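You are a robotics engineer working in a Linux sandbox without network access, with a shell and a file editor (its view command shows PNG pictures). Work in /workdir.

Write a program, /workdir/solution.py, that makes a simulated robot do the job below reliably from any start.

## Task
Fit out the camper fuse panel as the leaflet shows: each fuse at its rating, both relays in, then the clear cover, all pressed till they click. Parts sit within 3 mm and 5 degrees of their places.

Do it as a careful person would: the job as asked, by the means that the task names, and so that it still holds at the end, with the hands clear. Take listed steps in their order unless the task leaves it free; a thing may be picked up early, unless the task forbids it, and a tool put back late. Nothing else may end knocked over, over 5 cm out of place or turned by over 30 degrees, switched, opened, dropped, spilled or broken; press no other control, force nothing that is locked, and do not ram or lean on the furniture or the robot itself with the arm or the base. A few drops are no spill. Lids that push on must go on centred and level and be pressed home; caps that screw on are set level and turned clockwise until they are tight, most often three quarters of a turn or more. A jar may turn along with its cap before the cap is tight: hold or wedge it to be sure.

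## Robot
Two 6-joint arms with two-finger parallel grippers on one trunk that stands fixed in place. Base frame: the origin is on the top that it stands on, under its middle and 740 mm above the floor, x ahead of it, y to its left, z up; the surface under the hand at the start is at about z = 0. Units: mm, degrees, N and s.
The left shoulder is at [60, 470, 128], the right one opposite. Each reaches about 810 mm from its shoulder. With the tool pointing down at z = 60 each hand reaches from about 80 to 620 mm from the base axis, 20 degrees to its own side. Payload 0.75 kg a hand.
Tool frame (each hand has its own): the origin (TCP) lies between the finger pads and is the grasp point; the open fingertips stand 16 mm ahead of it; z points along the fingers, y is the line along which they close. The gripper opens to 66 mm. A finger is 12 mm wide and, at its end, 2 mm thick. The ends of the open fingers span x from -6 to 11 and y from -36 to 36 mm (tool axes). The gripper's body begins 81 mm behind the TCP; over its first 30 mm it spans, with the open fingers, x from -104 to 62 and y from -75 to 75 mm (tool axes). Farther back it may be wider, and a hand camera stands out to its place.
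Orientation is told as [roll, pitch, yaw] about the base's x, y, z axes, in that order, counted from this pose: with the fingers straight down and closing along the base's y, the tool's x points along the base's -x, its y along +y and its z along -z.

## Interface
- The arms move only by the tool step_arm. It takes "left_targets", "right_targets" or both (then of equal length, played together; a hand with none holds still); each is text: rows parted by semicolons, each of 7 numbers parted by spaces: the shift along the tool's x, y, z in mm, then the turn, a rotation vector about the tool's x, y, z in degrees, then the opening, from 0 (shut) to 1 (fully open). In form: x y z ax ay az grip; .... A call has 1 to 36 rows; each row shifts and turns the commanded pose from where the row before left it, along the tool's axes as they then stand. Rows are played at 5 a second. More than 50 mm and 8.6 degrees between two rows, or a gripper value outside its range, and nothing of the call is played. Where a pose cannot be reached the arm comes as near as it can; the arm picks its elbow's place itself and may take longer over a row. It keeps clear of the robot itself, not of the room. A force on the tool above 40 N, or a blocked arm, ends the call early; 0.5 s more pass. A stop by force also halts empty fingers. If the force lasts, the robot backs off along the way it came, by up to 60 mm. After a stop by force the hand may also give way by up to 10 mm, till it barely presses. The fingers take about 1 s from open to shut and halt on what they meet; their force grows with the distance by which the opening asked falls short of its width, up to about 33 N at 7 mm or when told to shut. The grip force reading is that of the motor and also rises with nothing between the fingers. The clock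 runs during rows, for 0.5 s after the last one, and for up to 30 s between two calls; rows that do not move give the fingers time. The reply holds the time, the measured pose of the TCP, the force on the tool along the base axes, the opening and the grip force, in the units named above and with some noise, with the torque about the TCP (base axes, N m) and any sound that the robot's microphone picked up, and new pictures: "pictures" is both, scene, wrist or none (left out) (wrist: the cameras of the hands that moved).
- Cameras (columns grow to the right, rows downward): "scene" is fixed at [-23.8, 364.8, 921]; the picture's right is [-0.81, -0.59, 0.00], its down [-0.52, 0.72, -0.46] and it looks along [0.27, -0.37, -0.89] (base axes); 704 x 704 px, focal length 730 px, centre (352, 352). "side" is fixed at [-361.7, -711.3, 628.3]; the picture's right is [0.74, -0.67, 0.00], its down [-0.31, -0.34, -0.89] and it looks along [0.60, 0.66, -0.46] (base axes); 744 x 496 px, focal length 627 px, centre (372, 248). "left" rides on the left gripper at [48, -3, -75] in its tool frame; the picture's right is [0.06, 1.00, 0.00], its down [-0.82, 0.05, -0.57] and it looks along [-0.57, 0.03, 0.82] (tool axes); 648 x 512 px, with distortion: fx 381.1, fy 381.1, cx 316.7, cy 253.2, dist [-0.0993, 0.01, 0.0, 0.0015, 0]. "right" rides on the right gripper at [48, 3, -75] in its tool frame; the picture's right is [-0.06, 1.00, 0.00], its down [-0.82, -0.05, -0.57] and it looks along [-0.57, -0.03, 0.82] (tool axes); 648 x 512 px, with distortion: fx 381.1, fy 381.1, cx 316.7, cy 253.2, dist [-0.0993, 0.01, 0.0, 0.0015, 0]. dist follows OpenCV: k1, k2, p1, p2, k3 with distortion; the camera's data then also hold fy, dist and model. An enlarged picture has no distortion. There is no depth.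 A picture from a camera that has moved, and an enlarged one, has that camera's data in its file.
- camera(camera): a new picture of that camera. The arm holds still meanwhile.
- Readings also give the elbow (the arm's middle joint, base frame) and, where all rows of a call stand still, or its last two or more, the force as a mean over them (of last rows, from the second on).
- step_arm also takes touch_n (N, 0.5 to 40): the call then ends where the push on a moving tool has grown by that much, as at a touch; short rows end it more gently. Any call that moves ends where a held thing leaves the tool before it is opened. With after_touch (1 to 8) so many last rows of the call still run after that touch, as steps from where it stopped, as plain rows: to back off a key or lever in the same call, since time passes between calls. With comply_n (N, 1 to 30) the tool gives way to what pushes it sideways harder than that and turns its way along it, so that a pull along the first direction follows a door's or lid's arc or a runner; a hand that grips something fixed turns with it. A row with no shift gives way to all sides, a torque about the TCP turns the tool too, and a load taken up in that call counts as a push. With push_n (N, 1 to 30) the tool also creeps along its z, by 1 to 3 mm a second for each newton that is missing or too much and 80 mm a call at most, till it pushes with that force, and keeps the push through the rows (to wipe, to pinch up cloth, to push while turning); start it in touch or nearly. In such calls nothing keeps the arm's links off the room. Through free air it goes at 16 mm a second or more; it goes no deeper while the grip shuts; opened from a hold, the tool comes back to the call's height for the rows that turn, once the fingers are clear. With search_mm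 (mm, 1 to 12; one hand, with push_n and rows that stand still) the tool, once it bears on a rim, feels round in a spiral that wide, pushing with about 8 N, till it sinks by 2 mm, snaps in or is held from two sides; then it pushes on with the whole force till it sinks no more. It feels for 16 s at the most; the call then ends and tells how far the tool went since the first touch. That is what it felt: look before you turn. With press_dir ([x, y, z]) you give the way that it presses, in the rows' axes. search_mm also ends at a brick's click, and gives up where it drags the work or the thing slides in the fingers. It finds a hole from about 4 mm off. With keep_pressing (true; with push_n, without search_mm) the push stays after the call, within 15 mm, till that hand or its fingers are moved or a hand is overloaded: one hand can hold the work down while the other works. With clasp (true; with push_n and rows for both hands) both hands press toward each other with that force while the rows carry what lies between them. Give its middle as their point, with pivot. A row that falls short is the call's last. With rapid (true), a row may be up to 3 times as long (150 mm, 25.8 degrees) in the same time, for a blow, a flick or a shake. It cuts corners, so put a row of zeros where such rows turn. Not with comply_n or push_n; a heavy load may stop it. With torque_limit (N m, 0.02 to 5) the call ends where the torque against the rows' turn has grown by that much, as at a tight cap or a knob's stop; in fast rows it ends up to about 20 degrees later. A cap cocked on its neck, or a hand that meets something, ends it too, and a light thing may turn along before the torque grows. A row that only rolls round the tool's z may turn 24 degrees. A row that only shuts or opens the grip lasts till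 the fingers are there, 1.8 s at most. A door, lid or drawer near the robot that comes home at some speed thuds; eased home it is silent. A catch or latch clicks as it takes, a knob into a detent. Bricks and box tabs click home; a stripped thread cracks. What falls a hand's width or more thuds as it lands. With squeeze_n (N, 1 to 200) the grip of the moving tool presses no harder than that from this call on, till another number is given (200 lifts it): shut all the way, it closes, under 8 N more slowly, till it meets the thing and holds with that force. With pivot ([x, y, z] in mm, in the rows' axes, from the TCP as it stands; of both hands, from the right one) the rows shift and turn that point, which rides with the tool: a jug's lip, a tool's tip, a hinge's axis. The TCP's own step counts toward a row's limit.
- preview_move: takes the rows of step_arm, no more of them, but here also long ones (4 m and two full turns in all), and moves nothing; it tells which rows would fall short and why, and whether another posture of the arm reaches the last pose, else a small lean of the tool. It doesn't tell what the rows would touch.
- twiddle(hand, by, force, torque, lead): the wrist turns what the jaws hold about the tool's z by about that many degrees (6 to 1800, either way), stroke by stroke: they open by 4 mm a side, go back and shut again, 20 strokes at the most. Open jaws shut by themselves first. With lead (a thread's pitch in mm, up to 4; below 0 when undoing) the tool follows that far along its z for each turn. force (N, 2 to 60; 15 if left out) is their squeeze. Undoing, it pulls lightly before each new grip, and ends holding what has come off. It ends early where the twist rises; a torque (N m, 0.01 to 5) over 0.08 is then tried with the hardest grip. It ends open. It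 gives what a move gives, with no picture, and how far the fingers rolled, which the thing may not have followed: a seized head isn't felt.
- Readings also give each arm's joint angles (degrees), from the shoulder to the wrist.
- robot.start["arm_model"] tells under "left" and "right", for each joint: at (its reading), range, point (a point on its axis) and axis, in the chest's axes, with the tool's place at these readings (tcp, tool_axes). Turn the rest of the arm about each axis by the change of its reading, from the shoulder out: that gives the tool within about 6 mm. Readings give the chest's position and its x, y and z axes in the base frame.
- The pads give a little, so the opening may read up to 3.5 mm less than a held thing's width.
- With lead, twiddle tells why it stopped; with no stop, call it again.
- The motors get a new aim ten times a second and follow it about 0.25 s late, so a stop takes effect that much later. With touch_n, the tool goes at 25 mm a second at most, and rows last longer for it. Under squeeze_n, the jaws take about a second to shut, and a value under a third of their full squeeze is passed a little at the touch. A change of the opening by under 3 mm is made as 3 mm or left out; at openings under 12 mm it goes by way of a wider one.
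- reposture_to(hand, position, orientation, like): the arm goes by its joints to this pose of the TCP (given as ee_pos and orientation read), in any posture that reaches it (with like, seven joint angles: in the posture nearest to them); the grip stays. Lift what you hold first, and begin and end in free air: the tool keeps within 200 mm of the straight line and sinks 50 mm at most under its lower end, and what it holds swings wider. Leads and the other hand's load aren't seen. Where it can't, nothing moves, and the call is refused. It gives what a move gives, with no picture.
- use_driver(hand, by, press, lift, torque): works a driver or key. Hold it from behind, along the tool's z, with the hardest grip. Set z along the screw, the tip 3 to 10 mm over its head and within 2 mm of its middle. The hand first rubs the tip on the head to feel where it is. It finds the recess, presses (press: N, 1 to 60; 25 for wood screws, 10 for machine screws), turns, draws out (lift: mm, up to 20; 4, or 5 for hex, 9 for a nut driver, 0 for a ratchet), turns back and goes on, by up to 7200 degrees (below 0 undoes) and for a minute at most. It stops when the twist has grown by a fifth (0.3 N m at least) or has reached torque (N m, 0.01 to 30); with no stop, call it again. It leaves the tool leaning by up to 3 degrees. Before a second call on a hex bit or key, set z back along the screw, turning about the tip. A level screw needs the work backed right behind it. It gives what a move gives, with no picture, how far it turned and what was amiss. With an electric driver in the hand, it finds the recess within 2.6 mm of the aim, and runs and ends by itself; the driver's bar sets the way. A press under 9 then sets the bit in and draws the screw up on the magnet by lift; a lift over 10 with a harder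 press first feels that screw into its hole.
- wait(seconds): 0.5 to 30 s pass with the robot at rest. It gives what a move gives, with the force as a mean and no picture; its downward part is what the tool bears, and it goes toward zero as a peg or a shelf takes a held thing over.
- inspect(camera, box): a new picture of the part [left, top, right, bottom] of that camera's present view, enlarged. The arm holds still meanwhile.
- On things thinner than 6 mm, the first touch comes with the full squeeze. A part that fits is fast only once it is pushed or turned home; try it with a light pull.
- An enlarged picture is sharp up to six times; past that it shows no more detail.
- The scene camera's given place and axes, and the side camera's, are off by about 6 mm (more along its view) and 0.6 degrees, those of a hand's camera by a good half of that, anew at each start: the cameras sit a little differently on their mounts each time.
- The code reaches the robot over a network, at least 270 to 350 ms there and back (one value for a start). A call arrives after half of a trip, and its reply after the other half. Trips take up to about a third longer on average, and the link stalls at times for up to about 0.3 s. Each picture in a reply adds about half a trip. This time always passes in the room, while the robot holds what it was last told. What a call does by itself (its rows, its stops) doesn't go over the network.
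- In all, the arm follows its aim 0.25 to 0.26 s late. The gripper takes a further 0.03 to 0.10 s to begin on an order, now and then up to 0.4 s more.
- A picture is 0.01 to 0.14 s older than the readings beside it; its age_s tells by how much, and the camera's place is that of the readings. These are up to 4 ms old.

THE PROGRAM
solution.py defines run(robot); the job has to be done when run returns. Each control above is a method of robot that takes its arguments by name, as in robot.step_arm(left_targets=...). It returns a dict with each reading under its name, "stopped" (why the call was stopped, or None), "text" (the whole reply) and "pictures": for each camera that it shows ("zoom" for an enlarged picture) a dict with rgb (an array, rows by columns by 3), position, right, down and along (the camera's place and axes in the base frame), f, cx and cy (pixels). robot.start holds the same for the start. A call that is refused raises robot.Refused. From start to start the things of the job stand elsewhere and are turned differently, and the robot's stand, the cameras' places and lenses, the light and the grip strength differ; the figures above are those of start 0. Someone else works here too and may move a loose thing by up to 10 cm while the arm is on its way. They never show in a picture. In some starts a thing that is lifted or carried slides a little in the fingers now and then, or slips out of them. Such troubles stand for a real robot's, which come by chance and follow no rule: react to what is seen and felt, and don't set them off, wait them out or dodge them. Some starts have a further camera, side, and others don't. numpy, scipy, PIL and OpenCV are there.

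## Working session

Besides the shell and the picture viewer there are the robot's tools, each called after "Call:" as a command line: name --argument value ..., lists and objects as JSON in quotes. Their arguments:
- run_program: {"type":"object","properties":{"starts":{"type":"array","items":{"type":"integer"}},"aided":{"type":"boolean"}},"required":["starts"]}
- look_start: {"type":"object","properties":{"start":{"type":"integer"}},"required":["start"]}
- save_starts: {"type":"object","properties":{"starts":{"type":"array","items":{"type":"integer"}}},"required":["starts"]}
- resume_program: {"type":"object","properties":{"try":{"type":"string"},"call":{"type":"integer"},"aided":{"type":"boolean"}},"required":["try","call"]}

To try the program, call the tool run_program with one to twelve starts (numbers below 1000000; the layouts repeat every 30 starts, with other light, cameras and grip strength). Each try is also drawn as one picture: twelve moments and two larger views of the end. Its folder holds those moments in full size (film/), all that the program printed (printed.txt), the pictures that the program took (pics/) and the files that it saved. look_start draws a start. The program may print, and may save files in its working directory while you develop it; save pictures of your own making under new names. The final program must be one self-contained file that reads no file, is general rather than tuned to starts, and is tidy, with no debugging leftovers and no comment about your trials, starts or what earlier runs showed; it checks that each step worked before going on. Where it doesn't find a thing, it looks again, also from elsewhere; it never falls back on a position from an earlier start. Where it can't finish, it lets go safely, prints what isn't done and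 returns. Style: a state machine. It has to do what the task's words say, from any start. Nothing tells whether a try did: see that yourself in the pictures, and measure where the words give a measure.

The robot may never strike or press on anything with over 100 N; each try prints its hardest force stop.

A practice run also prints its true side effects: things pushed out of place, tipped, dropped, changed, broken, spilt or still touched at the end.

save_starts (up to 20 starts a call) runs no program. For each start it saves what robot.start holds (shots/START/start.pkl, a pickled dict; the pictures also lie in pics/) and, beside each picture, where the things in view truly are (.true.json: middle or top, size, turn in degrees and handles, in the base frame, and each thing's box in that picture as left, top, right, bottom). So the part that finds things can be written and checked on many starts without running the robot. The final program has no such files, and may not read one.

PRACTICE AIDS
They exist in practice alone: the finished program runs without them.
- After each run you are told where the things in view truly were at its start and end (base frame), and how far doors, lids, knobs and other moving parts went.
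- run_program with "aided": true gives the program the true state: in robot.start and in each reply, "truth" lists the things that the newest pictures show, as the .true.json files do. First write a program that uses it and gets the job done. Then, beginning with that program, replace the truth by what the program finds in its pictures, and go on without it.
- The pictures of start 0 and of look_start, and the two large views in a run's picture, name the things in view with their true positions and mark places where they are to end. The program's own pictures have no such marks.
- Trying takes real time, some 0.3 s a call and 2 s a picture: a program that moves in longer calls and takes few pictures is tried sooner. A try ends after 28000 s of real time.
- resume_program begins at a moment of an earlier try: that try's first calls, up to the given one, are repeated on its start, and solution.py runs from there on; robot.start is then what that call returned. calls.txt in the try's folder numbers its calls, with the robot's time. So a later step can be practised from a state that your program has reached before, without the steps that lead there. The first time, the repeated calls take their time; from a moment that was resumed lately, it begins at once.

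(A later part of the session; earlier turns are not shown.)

```bash
cd /workdir && cat src/f_parts.py src/g_find.py src/e_colour.py
```

```text
# ---------------------------------------------------------------------------
# The things on the bench
# ---------------------------------------------------------------------------
FUSE = Shape([((-14, -3.72, 0), (14, 3.72, 20), 0.5), ((-14.5, -4.45, 18.8), (14.5, 4.45, 21.4), 1.0)],
             [((x - 4, -0.4, -12.7), (x + 4, 0.4, 0)) for x in (-8.35, 8.35)])
RELAY = Shape([((-14, -14, 0), (14, 14, 25), 1.6)],
              [((x - a, y - b, -11), (x + a, y + b, 0)) for x, y, kind in RELAY_PINS
               for a, b in [(3.15, 0.4) if kind == 1 else (0.4, 3.15)]],
              mark=np.array([(0.45, -5.9, 25), (0.45, 5.9, 25), (9.5, 0, 25)]))
COVER = Shape([((-23.2, -126.2, 0), (23.2, 126.2, 40), 1.0)])
HOLDER_Z = 20.0
FUSE_HOLDER = Shape([((-30, -125, 0), (30, 125, HOLDER_Z), 0.0)])
RELAY_HOLDER = Shape([((-30, -65, 0), (30, 65, HOLDER_Z), 0.0)])
# The leaflet stands as a tent; its origin is the middle of its front foot.
LEAFLET_POINTS = np.array([(x, y, z) for y in (-212, 212) for x, z in ((0, 0), (193, 0), (133, 265))])
LEAFLET_SLOPE = frame((0, 26.6, 0))
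PANEL_BOXES = [((-42, -131, 0), (28, 131, LABEL_Z)), ((-20, -123, 0), (20, 123, DECK_Z)),
               ((28, -30, 0), (42, 112, 15)), ((-13, -152, 0), (13, 152, 8))]


class Part:
    """Something to be fitted; `seat` is its pose in the panel's axes when it is home."""

    def __init__(self, name, colour, shape, seat):
        self.name, self.colour, self.shape, self.seat = name, colour, shape, seat
        self.pose = None
        self.rough = True
        self.fitted = False
        self.other_places = []
        self.rests = []


def parts_in_order():
    """The leaflet's steps: 30, 50, 20, 60 and 40 A along the row, the relays, the cover."""
    ratings = [(30, "green"), (50, "red"), (20, "yellow"), (60, "blue"), (40, "orange")]
    fuses = [Part(f"{amps} A fuse", colour, FUSE, shift(0, y, DECK_Z))
             for (amps, colour), y in zip(ratings, FUSE_Y)]
    relays = [Part(f"{nth} relay", "grey", RELAY, shift(0, y, DECK_Z))
              for nth, y in zip(("first", "second"), RELAY_Y)]
    return fuses + relays + [Part("cover", "clear", COVER, shift(z=LABEL_Z))]

# ---------------------------------------------------------------------------
# Finding things: roughly on a map of the bench, then closely in one picture
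# ---------------------------------------------------------------------------
CELL = 2.5
FIXED = 1e-3
MAP_X, MAP_Y = np.arange(-20, 690, CELL), np.arange(-740, 480, CELL)


def bench_map(views, colour, z):
    """For each cell of the level z, the evidence for a colour: from -1 to 1, and 0 if unseen."""
    total = count = 0.0
    for view in views:
        like, shown = view.plan(likeness(view, colour), np.eye(4), MAP_X, MAP_Y, z)
        steepness = view.pose[2, 3] / np.hypot(view.pose[2, 3], np.hypot(
            MAP_X[:, None] - view.pose[0, 3], MAP_Y - view.pose[1, 3]))
        weight = shown * (steepness > 0.45) * steepness ** 2
        total, count = total + weight * (2 * like - 1), count + weight
    return (total / np.maximum(count, 0.15)).astype(np.float32)


def spot_area(evidence, low, high, yaws, rim=8.0):
    """The level pose at which a rectangle is best filled and its rim clear, and how well."""
    steps = np.arange(-int((max(norm(low), norm(high)) + rim) / CELL), 1) * CELL
    grid = np.stack(np.meshgrid(*[np.r_[steps, -steps[-2::-1]]] * 2, indexing="ij"), -1)
    best = (-1.0, None)
    for yaw in yaws:
        local = grid @ turn_z(yaw)[:2, :2]
        beyond = np.maximum(low - local, local - high).max(axis=2)
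        inside = ramp(beyond, CELL / 2, -CELL / 2).astype(np.float32)
        template = 2 * inside - (beyond < rim)
        score = cv2.filter2D(evidence, -1, template, borderType=cv2.BORDER_CONSTANT)
        r, c = np.unravel_index(score.argmax(), score.shape)
        if score[r, c] / abs(template).sum() > best[0]:
            best = (score[r, c] / abs(template).sum(), flat(MAP_X[r], MAP_Y[c], yaw))
    return best


def spot_patches(views, colour, radius, z):
    """Places of lone patches of a colour, the clearest first, each with its score."""
    found = []
    core, outer = (disc(r / CELL).astype(np.float32) for r in (radius, radius + 26))
    gap = disc((radius + 18) / CELL)
    outer -= np.pad(gap, (len(outer) - len(gap)) // 2)
    for view in views:
        like = np.maximum(bench_map([view], colour, z), 0)
        like = cv2.morphologyEx(like, cv2.MORPH_CLOSE, disc(2))
        score = cv2.filter2D(like, -1, core / core.sum()) - cv2.filter2D(like, -1, outer / outer.sum())
        score = blur(score, 1.5)
        for r, c in np.argwhere((score == cv2.dilate(score, gap)) & (score > 0.12)):
            place = np.array([MAP_X[r], MAP_Y[c], z])
            sight = view.pose[:3, 3] - place
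            found.append((score[r, c] * (sight[2] / norm(sight)) ** 2, place))
    places = []
    for score, place in sorted(found, key=lambda item: -item[0]):
        if all(norm(place - other) > 28 for _, other in places):
            places.append((score, place))
    return places


def colour_finder(view, colour, shape, pose):
    """Goes by a part's colour, less its faint glow on other things, lettering filled in."""
    like = likeness(view, colour)
    if shape is FUSE and (like > 0.9).any():
        _, saturation, value = tones(view)
        chroma = saturation * value
        usual = np.percentile(chroma[like > 0.9], 80)
        like *= ramp(chroma, 0.18 * usual, 0.5 * usual)
    pixels_per_mm = view.focal[0] / norm(shape.centre(pose) - view.pose[:3, 3])
    gap = 5 if shape is COVER else 1 + 1.2 * pixels_per_mm
    return AreaFinder(view, cv2.morphologyEx(like, cv2.MORPH_CLOSE, disc(gap)), shape)


def close_finder(view, colour, shape, pose):
    return EdgeFinder(view, shape, pose) if shape is RELAY else colour_finder(view, colour, shape, pose)


def mark_darkness(view, shape, pose):
    """How much darker the place of the mark is than the top face as a whole, up to 1."""
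    middle = shape.mark.mean(axis=0)
    mark = np.vstack([middle + spread * (shape.mark - middle) for spread in (0.15, 0.35, 0.55, -0.25)])
    face = np.array([(x, y, middle[2]) for x in range(-10, 11, 4) for y in range(-10, 11, 4)])
    dark, light = (sample(view.grey, view.pixels(pose, points)) for points in (mark, face))
    return 1 - np.median(dark) / (np.percentile(light, 60) + 1)


def keyed(view, shape, pose):
    """The pose turned about its axis so that the mark is in place, if that can be seen."""
    sight = (inv(pose) @ view.pose)[:3, 3] - shape.high * UP
    if (shape.mark is None or sight[2] < 0.17 * norm(sight)
            or not view.shows(view.pixels(pose, shape.high * UP))):
        return pose
    poses = [pose @ flat(0, 0, yaw) for yaw in (0, 90, 180, 270)]
    darkness = np.array([mark_darkness(view, shape, guess) for guess in poses])
    second, first = np.sort(darkness)[-2:]
    return poses[darkness.argmax()] if first > max(second, 0) + 0.35 else pose


def right_way_up(view, colour, shape, pose):
    """Of the poses with the same outline, the one that the pins and the mark agree with."""
    value = tones(view)[2]
    body = stencil(view.size, [view.pixels(pose, shape.points)])
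    if shape is RELAY:
        glare = np.percentile(value[body > 0], 70)
        metal = np.maximum(likeness(view, "yellow"), ramp(value, glare + 25, glare + 45)
                           * (1 - likeness(view, "wood")))
    else:
        metal = 1 - sum(likeness(view, name) for name in ("wood", "brown", colour))
    evidence = (2 * metal - 1) * (view.hidden == 0)

    def agreement(guess):
        eye = (inv(guess) @ view.pose)[:3, 3]
        pins = stencil(view.size, [view.pixels(guess, corners(*pin)) for pin in shape.pins])
        score = evidence[(pins > 0) & ((body == 0) | (eye[2] < 0))].sum()
        if guess[2, 2] > 0.9:
            score = max(score, 0.0)
        if shape.mark is not None and eye[2] > shape.high[2]:
            area = cv2.contourArea(view.pixels(guess, shape.mark).astype(np.float32))
            score += 3 * area * (2 * ramp(mark_darkness(view, shape, guess), 0.15, 0.45) - 1)
        return score

    guesses = [shape.placed(pose @ turn, shape.centre(pose)) for turn in shape.look_alikes()]
    return max((guess for guess in guesses if shape is RELAY or guess[2, 2] > -0.7), key=agreement)


def freedom(pose, axis, turn_about, turn_across, shift_along, shift_across):
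    """How far a fit may move a pose about and along each of its own axes, given one axis."""
    along = abs(np.asarray(axis, float) @ pose[:3, :3]) > 0.7
    return np.r_[np.where(along, turn_about, turn_across), np.where(along, shift_along, shift_across)]


def level(shape, pose):
    """The nearest pose in which the body rests on one of its faces."""
    up = pose[2, :3]
    face = pose[:3, :3] @ (np.sign(up) * (abs(up) == abs(up).max()))
    axis = np.cross(face, (0, 0, 1))
    turn = rot(axis / max(norm(axis), 1e-9) * np.degrees(np.arccos(min(face[2], 1.0))))
    return shape.placed(turn @ pose[:3, :3], shape.centre(pose))


def at_height(view, shape, pose, foot):
    """The pose slid along the line of sight till the body's foot is at this height."""
    sight = shape.centre(pose) - view.pose[:3, 3]
    return shift(*(sight * (foot - shape.foot(pose)) / sight[2])) @ pose


def find_part(view, colour, shape, centre, reach, support):
    """A resting part's pose from a picture of its place, and how well it fits.

    `support` gives the height of what lies under a point.
    """
    rests = [np.eye(4), frame((90, 0, 0))] + [frame((0, 90, 0))] * (shape is FUSE)
    turns = [[flat(0, 0, yaw) @ rest for yaw in range(0, 180, 6)] for rest in rests]
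    pose = shape.placed(np.eye(4), centre)
    pose, fill = colour_finder(view, colour, shape, pose).match(
        [shape.placed(turn, centre) for turn in turns[0][::2] + turns[1][::2]], reach)
    if fill < 0.1:
        return pose, 0.0
    finder = close_finder(view, colour, shape, pose)
    guesses = []
    for group, foot in itertools.product(turns, (0, shape.pin_length, HOLDER_Z, DECK_Z, DECK_Z + 6)):
        poses = [at_height(view, shape, shape.placed(turn, shape.centre(pose)), foot) for turn in group]
        guess, fill = finder.match(poses, 10)
        ground = support(shape.centre(guess))
        if foot == ground or (group is turns[0] and (0 < foot - ground <= shape.pin_length
                                                     or (foot, ground) == (HOLDER_Z, 0))):
            guesses.append((fill, foot, guess))
    found = []
    for fill, foot, guess in sorted(guesses, key=lambda item: -item[0])[:3]:
        guess, _ = finder.fit(guess, freedom(guess, UP, 8, FIXED, 1, 8), finder.reaches[:2] * 2)
        guess = at_height(view, shape, right_way_up(view, colour, shape, guess), foot)
        guess, quality = finder.fit(guess, freedom(guess, UP, 5, FIXED, 0.3, 5))
        found.append(((fill + quality) / 2, quality, at_height(view, shape, guess, foot)))
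    score, quality, pose = max(found, key=lambda item: item[0], default=(0.0, 0.0, pose))
    if quality < 0.5:
        leaning, ground = pose, support(shape.centre(pose))
        for reaches in ((4, 3, 2.5, 1.5), (1.5, 0.8, 0.5, 0.4)):
            leaning = at_height(view, shape, leaning, np.clip(shape.foot(leaning), ground, ground + 9))
            leaning, other = finder.fit(leaning, (12, 12, 12, 1, 1, 1), reaches)
        if other > max(0.65, quality + 0.3) and abs(leaning[2, :3]).max() < 0.99:
            return keyed(view, shape, leaning), other
    return keyed(view, shape, pose), score


def find_cover(view, guess, reach):
    """The pose of the cover where it stands on the bench, and how well it fits."""
    finder = colour_finder(view, "clear", COVER, guess)
    pose = finder.match([guess @ flat(0, 0, yaw) for yaw in range(-20, 21, 2)], reach)[0]
    for stage in (1, 2):
        pose = at_height(view, COVER, pose, 0.0)
        if stage == 2:
            pose = finder.match([pose @ shift(y=y) for y in sorted(range(-100, 101, 5), key=abs)], 2)[0]
        pose, quality = finder.fit(pose, freedom(pose, UP, 5, FIXED, 1, 8), (7, 4, 2.5, 1.5, 1))
    inside = (stencil(view.size, [view.pixels(pose, COVER.points)]) > 0) & (view.hidden == 0)
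    fill = 2 * finder.image[inside].sum() / (inside.sum() + 1) - 1
    return at_height(view, COVER, pose, 0.0), (quality + fill) / 2


def find_again(view, colour, shape, pose):
    """A part's pose from the hand that is about to take it; None if it isn't there."""
    if shape is COVER:
        pose, quality = find_cover(view, pose, 12)
        return pose if quality > 0.35 else None
    finder = close_finder(view, colour, shape, pose)
    best, least = None, 0.85
    for yaw in (0, -5, 5, -10, 10):
        guess, fill = finder.match([shape.placed(flat(0, 0, yaw) @ pose, shape.centre(pose))], 12)
        guess, quality = finder.fit(guess, freedom(guess, UP, 4, FIXED, 2, 4))
        if fill + quality > least:
            best, least = keyed(view, shape, guess), fill + quality + 0.03
    return best


def centred(shape, hold):
    """A part's pose in the tool's axes once the fingers have squared and centred it."""
    axis = hold[:3, abs(hold[1, :3]).argmax()]
    turn = rot(np.degrees(np.cross(axis, (0, np.sign(axis[1]), 0)))) @ hold[:3, :3]
    return shape.placed(turn, shape.centre(hold) * [1, 0, 1])


def find_held(view, colour, shape, hold):
    """A held part's pose in the tool's axes, from where it was before; None if it isn't seen."""
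    view.hidden[:] = 0
    pose, closing = view.tool @ hold, view.tool[:3, 1]
    finder = close_finder(view, colour, shape, pose)
    sigma = freedom(pose, closing, 6, 0.6, 0.7, 4)
    best, quality = finder.fit(finder.match([pose], 3)[0] if shape is RELAY else pose, sigma)
    if quality < 0.7:
        poses = [shape.placed(frame(angle * closing) @ pose, shape.centre(pose) + near * view.pose[:3, 2])
                 for near in (0, -5, 5, 10) for angle in (0, -8, 8, -16, 16, -26, 26, -38, 38)]
        other = finder.fit(finder.match(poses, 12)[0], sigma, [1.6 * r for r in finder.reaches[:2]])[0]
        other, better = finder.fit(other, sigma)
        if better > quality + 0.12:
            best, quality = other, better
    return inv(view.tool) @ keyed(view, shape, best) if quality > 0.35 else None

# ---------------------------------------------------------------------------
# Colours, with the bench's wood as the reference
# ---------------------------------------------------------------------------
WOOD = np.array([1.0, 0.85, 0.65])
# The cameras' tone curve makes hue and saturation depend on brightness; these
# tables give them at the brightnesses in LEVELS.
LEVELS = [40, 70, 120, 200, 250]
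WOOD_SATURATION = [0.45, 0.43, 0.40, 0.34, 0.27]
VIVID_SATURATION = [0.86, 0.79, 0.68, 0.60, 0.48]
HUE_RANGES = {"red": (-20, [7, 8, 10, 12, 13]), "orange": ([7, 8, 10, 12, 13], [22, 25, 29, 35, 40]),
              "yellow": ([31, 32, 34, 38, 42], 75), "green": (80, 165), "blue": (200, 250),
              "purple": (255, 320), "brown": (15, [28.5, 28.5, 28.7, 30.5, 31.5]),
              "wood": ([28.5, 28.5, 28.7, 30.5, 31.5], 42)}


def bench_colour(views):
    """The commonest colour of the bench in one camera's pictures, red taken as 1."""
    seen = []
    for view in views:
        image, shown = view.plan(view.rgb, np.eye(4), np.arange(100, 480, 4.0),
                                 np.arange(-500, 350, 4.0), 0.0)
        seen.append(image[shown & (image[..., 0] > 70) & (image.max(axis=2) < 250)])
    seen = np.vstack(seen)
    tints = np.log((seen[:, 1:] + 1) / seen[:, :1])
    tint = np.median(tints, axis=0)
    for reach in (0.2, 0.1, 0.06):
        tint = np.median(tints[norm(tints - tint, axis=1) < reach], axis=0)
    return np.r_[1.0, np.exp(tint)]


def tones(view):
    """Hue, saturation and brightness of a picture after white balance."""
    balanced = blur(view.rgb, 0.7) * (WOOD / view.bench).astype(np.float32)
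    hue, saturation, value = cv2.split(cv2.cvtColor(balanced, cv2.COLOR_RGB2HSV))
    return wrap(hue - 150) + 150, saturation * value / (value + 4), value


def likeness(view, colour):
    """How much each pixel looks like this colour, from 0 to 1."""
    hue, saturation, value = tones(view)

    def limit(table):
        return np.interp(value, LEVELS, np.broadcast_to(table, len(LEVELS)))

    paleness = 1 - saturation / limit(WOOD_SATURATION)
    if colour == "grey":
        like = ramp(paleness, 0.15, 0.55) * ramp(value, 35, 75)
    elif colour == "clear":
        like = ramp(paleness, 0.05, 0.45) * ramp(value, 50, 80)
    elif colour == "white":
        like = ramp(paleness, 0.3, 0.6) * ramp(value, 70, 110)
    else:
        low, high = map(limit, HUE_RANGES[colour])
        like = ramp(np.minimum(hue - low, high - hue), -1.5, 1.5) * ramp(saturation * value, 8, 20)
        vivid = ramp(saturation - limit(VIVID_SATURATION), -0.08, 0.08)
        if colour in ("brown", "wood"):
            like *= ramp(paleness, 0.4, 0.2) * (1 - vivid)
        else:
            like *= vivid if colour in ("orange", "yellow") else ramp(saturation, 0.3, 0.5)
    return like.astype(np.float32)
```

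```bash
cd /workdir && cat src/i_arm.py src/k_bench.py src/j_room.py
```

```text
# ---------------------------------------------------------------------------
# An arm: what its readings are off by, and moves that allow for its friction
# ---------------------------------------------------------------------------
FULL_OPENING = 66.0
PAD = np.array([4.9, 0.0, 8.0])
# Edges of the finger on the +y side, from its inner face: tip, inner back, outer front.
FINGER_EDGES = np.array([[(11.3, 0.1, 16.2), (-1.6, 0.0, 16.0)],
                         [(-1.6, 0.0, 16.0), (-16.6, 4.2, -24.8)],
                         [(9.4, 4.7, 10.0), (15.4, 17.75, -20.0)]])
KNUCKLE = np.array([(21, 8, -52), (21, 120, -52), (-35, 9, -75), (-35, 120, -75)])
OFFSET_SIGMA = np.array([2.0, 0.4, 0.4, 4.0, 3.0, 3.0])
MOUNT_SIGMA = np.array([0.3, 0.3, 0.3, 3.0, 3.0, 4.0])
FINGER_MOUNT_SIGMA = np.array([0.3, 0.3, 0.3, 0.4, 0.3, 0.6])
STAND_SIGMA = np.array([0.15, 0.15, 0.15, 1.0, 1.0, 1.0])
JOINT_FRICTION = np.array([0.12, 0.8, 0.42, 0.05, 0.2, 0.15])
STIFFNESS = np.array([3.0, 4.0, 4.0, 1.5, 1.5, 0.3])  # N m per degree
PUSH_GAIN = np.array([0.5, 0.5, 0.75])


def fingertip(tool):
    """The lowest point of the shut fingers: the middle of their end, or its edge if they lean."""
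    return np.array([4.9 - 6.0 * np.clip(8 * tool[2, 0], -1, 1), 0.0, 16.0])


class Halted(Exception):
    """A move through what should have been free air was stopped."""


class Arm:
    def __init__(self, robot, side):
        self.robot, self.side = robot, side
        start = robot.start
        self.linkage = Linkage(start["arm_model"][side], start["chest position"])
        self.reply = start
        self.command = read_pose(start, side)
        self.opening = FULL_OPENING
        self.optics = View(start["pictures"][side])
        self.lens = inv(self.command) @ self.optics.told
        self.offsets = np.zeros(6)
        self.mount, self.mount_prior = np.zeros(6), (np.zeros(6), MOUNT_SIGMA)
        self.stand = np.zeros(6)
        self.lag = {1: JOINT_FRICTION.copy(), -1: -JOINT_FRICTION}
        self.sightings = []
        self.clicks = 0
        self.adrift = False
        self.bench_colour = WOOD

    # --- where it is -------------------------------------------------------
    def angles(self, pose):
        return self.linkage.joints(pose, strict=False)

    def true_pose(self, q):
        return untwist(self.stand) @ self.linkage.pose(q + self.offsets)

    def joints_for(self, pose, **limits):
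        """The readings at which the tool truly has this pose; None if out of reach."""
        q = self.linkage.joints(inv(untwist(self.stand)) @ pose, **limits)
        return None if q is None else q - self.offsets

    @property
    def q(self):
        return self.angles(read_pose(self.reply, self.side))

    @property
    def pose(self):
        return self.true_pose(self.q)

    @property
    def width(self):
        return self.reply[self.side + "_grip_width"]

    @property
    def force(self):
        return np.array(self.reply[self.side + "_force"])

    @property
    def camera(self):
        return untwist(self.mount) @ self.lens

    def place_view(self, view):
        """Gives a picture of this hand its camera's true pose, and marks the fingers in it."""
        view.arm, view.q = self, self.angles(view.told @ inv(self.lens))
        view.tool = self.true_pose(view.q)
        view.pose, view.bench = view.tool @ self.camera, self.bench_colour
        view.hidden[:] = 0
        for side in (-1, 1):
            finger = view.tool @ np.diag([1.0, side, 1.0, 1.0]) @ shift(y=view.width / 2)
            margin = view.focal[0] * 0.012
            view.hide(finger, np.vstack([FINGER_EDGES.reshape(-1, 3), (21.8, 31.7, -52)]), margin)
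            view.hide(finger, np.vstack([FINGER_EDGES[1], KNUCKLE]) + [0, 1, 0], margin)
        return view

    def look(self, point=None, radius=0.0):
        """A picture of the hand's camera: all of it, or enlarged round a point in the room."""
        if point is None:
            picture = self.robot.camera(camera=self.side)["pictures"][self.side]
        else:
            point, size = apply(inv(self.pose @ self.camera), point), self.optics.size
            half = np.clip(radius * self.optics.focal[0] / max(point[2], 30), 50, size.min() / 2)
            middle = np.clip(self.optics.project(point), half, size - half)
            box = [int(edge) for edge in (*(middle - half), *(middle + half))]
            picture = self.robot.inspect(camera=self.side, box=box)["pictures"]["zoom"]
        view = View(picture)
        view.width = self.width
        return self.place_view(view)

    def find_fingers(self, views):
        """Learns how the camera sits on its mount from the open fingers' outline."""
        image = np.max([np.log(view.grey + 20) for view in views], axis=0)
        points, directions, middles = [], [], []
        for side in (-1, 1):
            edges = (FINGER_EDGES + [0, views[0].width / 2, 0]) * [1, side, 1]
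            for (a, b), count in zip(edges, (6, 10, 10)):
                points += list(a + np.outer(np.linspace(0.15, 0.85, count), b - a))
                directions += [(b - a) / norm(b - a)] * count
                middles += [edges.mean((0, 1))] * count
        points, directions, middles = map(np.array, (points, directions, middles))
        view = copy.copy(views[0])
        view.pose, view.hidden = np.eye(4), np.zeros_like(view.hidden)
        pose = np.eye(4)
        for reach in (40, 25, 12, 6, 4):
            pixels, normals, values, shown = cross_profiles(view, image, inv(self.lens) @ pose,
                                                            points, directions, reach, middles)
            offsets, good = best_steps(values[:, 2:] - values[:, :-2], shown, 0.25)
            view.pose = self.lens
            pose, error, _ = solve_pose(view, pose, points[good],
                                        (pixels + offsets[:, None] * normals)[good], normals[good],
                                        np.eye(4), MOUNT_SIGMA, reach * 0.15)
            view.pose = np.eye(4)
        if (abs(error) < 0.7).sum() > 0.7 * len(points):
            self.mount = twist(inv(pose))
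            self.mount_prior = (self.mount.copy(), FINGER_MOUNT_SIGMA)

    # --- moving ------------------------------------------------------------
    def send(self, poses, hold=0, **options):
        """Plays a path of commanded poses, then `hold` still rows."""
        grip = float(np.clip(self.opening / FULL_OPENING, 0, 1))
        steps = []
        for pose in poses:
            step = twist(inv(self.command) @ pose)
            parts = int(max(norm(step[:3]) / 8.0, norm(step[3:]) / 45.0)) + 1
            path = [self.command @ untwist(step * i / parts) for i in range(parts + 1)]
            steps += [twist(inv(a) @ b) for a, b in zip(path, path[1:])]
            self.command = pose
        steps += [np.zeros(6)] * hold
        for first in range(0, len(steps), 36):
            rows = ";".join(" ".join(f"{value:.3f}" for value in (*step[3:], *step[:3], grip))
                            for step in steps[first:first + 36])
            self.reply = self.robot.step_arm(**{self.side + "_targets": rows}, **options)
            sounds = " ".join(line for line in self.reply["text"].splitlines() if "heard:" in line)
            self.clicks += sounds.count("snap") + sounds.count("click") - sounds.count("pop")
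            if self.reply["stopped"]:
                self.command = read_pose(self.reply, self.side)
                break
        return self.reply

    def follow(self, path, hold=1, learn=True):
        """Goes through joint readings, leading each joint by what it has been seen to lag."""
        begin = self.q
        lead = self.angles(self.command) - begin
        poses, turning_point, heading = [], begin.copy(), np.zeros(6)
        for q in path:
            moved = abs(q - turning_point) > 0.04
            heading[moved] = np.sign(q - turning_point)[moved]
            turning_point[moved] = q[moved]
            wanted = np.where(heading > 0, self.lag[1], np.where(heading < 0, self.lag[-1], lead))
            poses.append(self.linkage.pose(q + wanted))
        if not self.send(poses, hold)["stopped"] and learn:
            lag = self.angles(self.command) - self.q
            for sense in (1, -1):
                slid = (heading == sense) & (abs(self.q - begin) > 0.15)
                stuck = (heading == sense) & ~slid & (sense * (lag - self.lag[sense]) > 0)
                change = np.where(slid, 0.6, 1.0 * stuck) * (lag - self.lag[sense])
                self.lag[sense] += np.clip(change, -0.7, 0.7)
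        return self.reply

    def line(self, target, step=12.0):
        """Joint readings along the straight way to a true pose."""
        here = self.pose
        way = twist(inv(here) @ target)
        count = int(max(norm(way[3:]) / step, norm(way[:3]) / 5.0)) + 1
        return [self.joints_for(between(here, target, i / count), strict=False)
                for i in range(1, count + 1)]

    def move(self, target, step=12.0, learn=True):
        return self.follow(self.line(target, step), learn=learn)

    def settle(self, target, within=0.8):
        for _ in range(3):
            if norm(self.pose[:3, 3] - target[:3, 3]) > within:
                self.move(target, 3)
        return norm(self.pose[:3, 3] - target[:3, 3])

    def push(self, force, point=PAD, aside=(0, 0, 0)):
        """Leads the joints so that they push straight down at a point of the tool.

        Waist, shoulder and elbow go by the force read; the wrist goes by its stiffness alone.
        """
        q, wanted = self.q, force * UP - aside
        tool, places, axes = self.linkage.chain(q)
        lead = self.angles(self.command) - q
        excess = np.cross(axes, places[-1] - places) @ ((self.force - wanted) * PUSH_GAIN) / 1000
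        load = np.cross(axes, apply(tool, point) - places) @ wanted / 1000
        lead[:3] += excess[:3] / STIFFNESS[:3]
        lead[3:] = ((self.lag[1] + self.lag[-1]) / 2 - load / STIFFNESS)[3:]
        return self.send([self.linkage.pose(q + lead)], 2)

    def seek(self, reach, force):
        """Feels round in a spiral for a socket under the tool, and pushes into it."""
        down = [float(value) for value in self.command[:3, :3].T @ -UP]
        if not self.send([], 3, push_n=force, search_mm=reach, press_dir=down)["stopped"]:
            # The search has shifted the robot's aim by an unknown way; a touch stop draws it in.
            aim = self.command
            self.send([shift(z=0.7 * i) @ aim for i in range(1, 9)], touch_n=0.5)
            self.command = frame(aim[:3, :3], self.reply[self.side + "_ee_pos"])
            self.adrift = True

    def anchor(self):
        """Sets the robot's aim to the one kept here, if they may differ. For free air only."""
        if self.adrift:
            self.adrift = False
            angles = Rotation.from_matrix(self.command[:3, :3] @ TOOL_DOWN).as_euler("xyz", degrees=True)
            self.reply = self.robot.reposture_to(
                hand=self.side, position=self.command[:3, 3].tolist(), orientation=angles.tolist(),
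                like=list(self.reply[self.side + "_joint angles"]))

    def grip(self, opening, hold=2, **options):
        self.opening = opening
        return self.send([], hold, **options)


def calibrate(arms, panel):
    """Fits the arms' joint offsets and camera mounts, and the panel's pose, to all sightings."""
    arms = [arm for arm in arms if arm.sightings]

    def misfit(x):
        pose = flat(*x[:3])
        terms = []
        for arm, own in zip(arms, x[3:].reshape(-1, 3, 6)):
            offsets, mount, stand = own
            camera, base = untwist(mount) @ arm.lens, inv(pose) @ untwist(stand)
            terms += [offsets / OFFSET_SIGMA, (mount - arm.mount_prior[0]) / arm.mount_prior[1],
                      stand / STAND_SIGMA]
            terms += [weight @ twist(inv(base @ arm.linkage.pose(q + offsets) @ camera @ seen))
                      for q, seen, weight in arm.sightings]
        return np.concatenate(terms)

    first = np.concatenate([[panel[0, 3], panel[1, 3], yaw_of(panel)]]
                           + [np.r_[arm.offsets, arm.mount, arm.stand] for arm in arms])
    x = least_squares(misfit, first, loss="soft_l1", f_scale=2.0, max_nfev=15, ftol=1e-4).x
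    for arm, own in zip(arms, x[3:].reshape(-1, 3, 6)):
        arm.offsets, arm.mount, arm.stand = own.copy()
    return flat(*x[:3])


def sighting(view, pose, firmness):
    """What one picture tells of the panel: joint readings, pose in the camera, weight."""
    spread = 4 * inv(firmness) + np.diag([0.06, 0.1, 0.05, 0.25, 0.25, 0.25]) ** 2
    return view.q, inv(view.pose) @ pose, np.linalg.cholesky(inv(spread)).T


# ---------------------------------------------------------------------------
# What is known of the bench
# ---------------------------------------------------------------------------
class Bench:
    def __init__(self, arms):
        self.panel = self.leaflet = self.wood = None
        self.holders = []
        self.parts = parts_in_order()
        self.spare = Part("spare fuse", "purple", FUSE, None)
        self.robot_blocks = [(np.eye(4), (-48, -48, 0), (48, 48, 75)),
                             (np.eye(4), (-25, -25, 0), (25, 25, 1000))]
        self.robot_blocks += [(shift(*arm.linkage.shoulder[:2]), (-110, -105, 0), (105, 105, 25))
                              for arm in arms]

    def blocks(self, without=None):
        found = [(np.eye(4), (-2000, -2000, -200), (2000, 2000, 0))] + self.robot_blocks
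        if self.panel is not None:
            found += [(self.panel, low, high) for low, high in PANEL_BOXES]
        if self.leaflet is not None:
            found += [(self.leaflet @ LEAFLET_SLOPE, (-4, -218, 0), (10, 218, 302)),
                      (self.leaflet, (110, -218, 0), (200, 218, 215))]
        found += [(pose, shape.low, shape.high) for shape, pose in self.holders]
        for part in self.parts + [self.spare]:
            if part is without or part.pose is None:
                continue
            shape = part.shape
            if part.rough and shape is not COVER:
                half = 11 if shape is FUSE else 20
                found.append((flat(*part.pose[:2, 3], 0), (-half, -half, 0), (half, half, 44)))
            else:
                found.append((part.pose, shape.all_points.min(axis=0), shape.high))
        return Blocks(found)

    def support(self, point):
        """The height of the bench, a holder or the panel under a point."""
        tops = [(self.panel, low, high) for low, high in PANEL_BOXES[:2]]
        tops += [(pose, shape.low, shape.high) for shape, pose in self.holders]
        heights = [0.0]
        for pose, low, high in tops:
            local = apply(inv(pose), point)[:2]
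            if (local > low[:2]).all() and (local < high[:2]).all():
                heights.append(high[2])
        return max(heights)

    def is_bare(self, points):
        """Whether bare wood was seen under all these points."""
        rows, columns = np.rint((points[:, :2] - [MAP_X[0], MAP_Y[0]]) / CELL).astype(int).T
        inside = (rows >= 0) & (rows < len(MAP_X)) & (columns >= 0) & (columns < len(MAP_Y))
        return inside.all() and self.wood[rows, columns].min() > 0

    def seat_for(self, part, pose, panel=None):
        """Of a part's seated poses, the one that is turned most like this pose."""
        seat = (self.panel if panel is None else panel) @ part.seat
        return max((seat @ twin for twin in part.shape.twins),
                   key=lambda other: np.trace((inv(other) @ pose)[:3, :3]))

    def in_socket(self, part, pose):
        error = twist(inv(self.seat_for(part, pose)) @ pose)
        return norm(error[:3]) < 12 and norm(error[3:5]) < 5.5 and -4 < error[5] < part.shape.travel - 3

    def hide_fitted(self, view):
        for part in self.parts:
            if part.fitted:
                view.hide(part.pose, part.shape.points, 4)
        return view

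    def hide_pale(self, view):
        """Marks the things that could be taken for the cover."""
        view.hide(self.panel, LABEL, 4)
        if self.leaflet is not None:
            view.hide(self.leaflet, LEAFLET_POINTS, 8)
        return self.hide_fitted(view)

    def find_leaflet(self, views):
        score, pose = spot_area(bench_map(views, "white", 0), np.array([0, -212]),
                                np.array([30, 212]), range(-42, 43, 3))
        if score > 0.25:
            self.leaflet = pose

    def read(self, views):
        """Finds where the loose things are in pictures that together show the bench."""
        for view in views:
            for pose, low, high in self.robot_blocks[:1] + self.robot_blocks[2:]:
                view.hide(pose, corners(low, high), 3)
            view.hide(self.panel, LABEL, 4)
            self.hide_fitted(view)
        self.find_leaflet(views)
        for view in views:
            self.hide_pale(view)
        self.wood = blur(bench_map(views, "wood", 0), 2)
        self.find_holders(views)
        self.find_loose_parts(views)

    def find_holders(self, views):
        brown = bench_map(views, "brown", 18)
        cells = np.stack(np.meshgrid(MAP_X, MAP_Y, [10.0], indexing="ij"), -1).reshape(-1, 3)
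        self.holders = []
        for shape in (FUSE_HOLDER, RELAY_HOLDER):
            score, pose = spot_area(brown, shape.low[:2], shape.high[:2], range(0, 180, 3))
            if score > 0.3:
                self.holders.append((shape, pose))
                covered = Blocks([(pose, shape.low, shape.high)]).gaps(cells) < 5
                brown[covered.reshape(brown.shape)] = -1

    def find_loose_parts(self, views):
        cover = self.parts[-1]
        if not cover.fitted:
            score, pose = spot_area(bench_map(views, "clear", 20), COVER.low[:2], COVER.high[:2],
                                    range(0, 180, 3))
            cover.pose, cover.rough = pose if score > 0.25 else None, True
        loose = [part for part in self.parts[:-1] + [self.spare] if not part.fitted]
        for colour in dict.fromkeys(part.colour for part in loose):
            alike = [part for part in loose if part.colour == colour]
            if colour == "grey":
                views = [view.without(cover.pose, COVER.points) for view in views]
            places = spot_patches(views, colour, *((12, 18) if colour == "grey" else (8, 30)))
            places = [place for _, place in sorted(places, key=lambda item: -self.odds(*item))]
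            for part in alike:
                part.rough = True
                part.pose = part.shape.placed(np.eye(4), places.pop(0)) if places else None
            for part in alike:
                part.other_places = places[:3]

    def odds(self, score, place):
        """A loose part is likely on a holder, and unlikely on the panel or far from it."""
        score *= {0: 1, HOLDER_Z: 2}.get(self.support(place), 0.3)
        return score / (1 + (norm(place[:2] - self.panel[:2, 3]) / 330) ** 6)

# ---------------------------------------------------------------------------
# Keeping clear: the hand as points, and what stands in the room as blocks
# ---------------------------------------------------------------------------
# Sections of a finger: z, its x from and to, its thickness, and the room it is given.
FINGER_SECTIONS = [(16, -3, 11.5, 2, 0), (10, -6, 12, 4.7, 0), (2, -8, 13, 8.2, 0.5),
                   (-8, -11, 14, 12.5, 1), (-20, -16, 16, 18, 2), (-35, -22, 18, 24, 3),
                   (-52, -28, 22, 32, 4), (-68, -35, 22, 40, 5)]


@functools.lru_cache(maxsize=None)
def hand_points(opening):
    """Points on the hand in the tool's axes, each with the room it needs as a fourth number."""
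    fingers = [(x, side * (opening / 2 + y), z, room)
               for z, back, front, thickness, room in FINGER_SECTIONS for side in (-1, 1)
               for x in np.linspace(back, front, 3) for y in (0, thickness)]
    body = np.vstack([surface_points((-104, -75, -111), (62, 75, -81), 31),
                      surface_points((-104, -35, -160), (62, 35, -130), 60),
                      surface_points((-35, -35, -235), (35, 35, -190), 80)])
    return np.vstack([fingers, np.c_[body, np.full(len(body), 7.0)]])


class Blocks:
    """Obstacles, each given by a pose and its low and high corner."""

    def __init__(self, blocks):
        poses, low, high = (np.array(column, float) for column in zip(*blocks))
        self.turns = poses[:, :3, :3]
        self.middles = poses[:, :3, 3] + np.einsum("nij,nj->ni", self.turns, (low + high) / 2)
        self.halves = (high - low) / 2

    def gaps(self, points):
        """Each point's distance from the nearest block; below 0 inside one."""
        beyond = abs((points - self.middles[:, None]) @ self.turns) - self.halves[:, None]
        return (norm(np.maximum(beyond, 0), axis=2) + np.minimum(beyond.max(axis=2), 0)).min(0)

    def room_for(self, pose, points):
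        return (self.gaps(apply(pose, points[:, :3])) - points[:, 3]).min()
```

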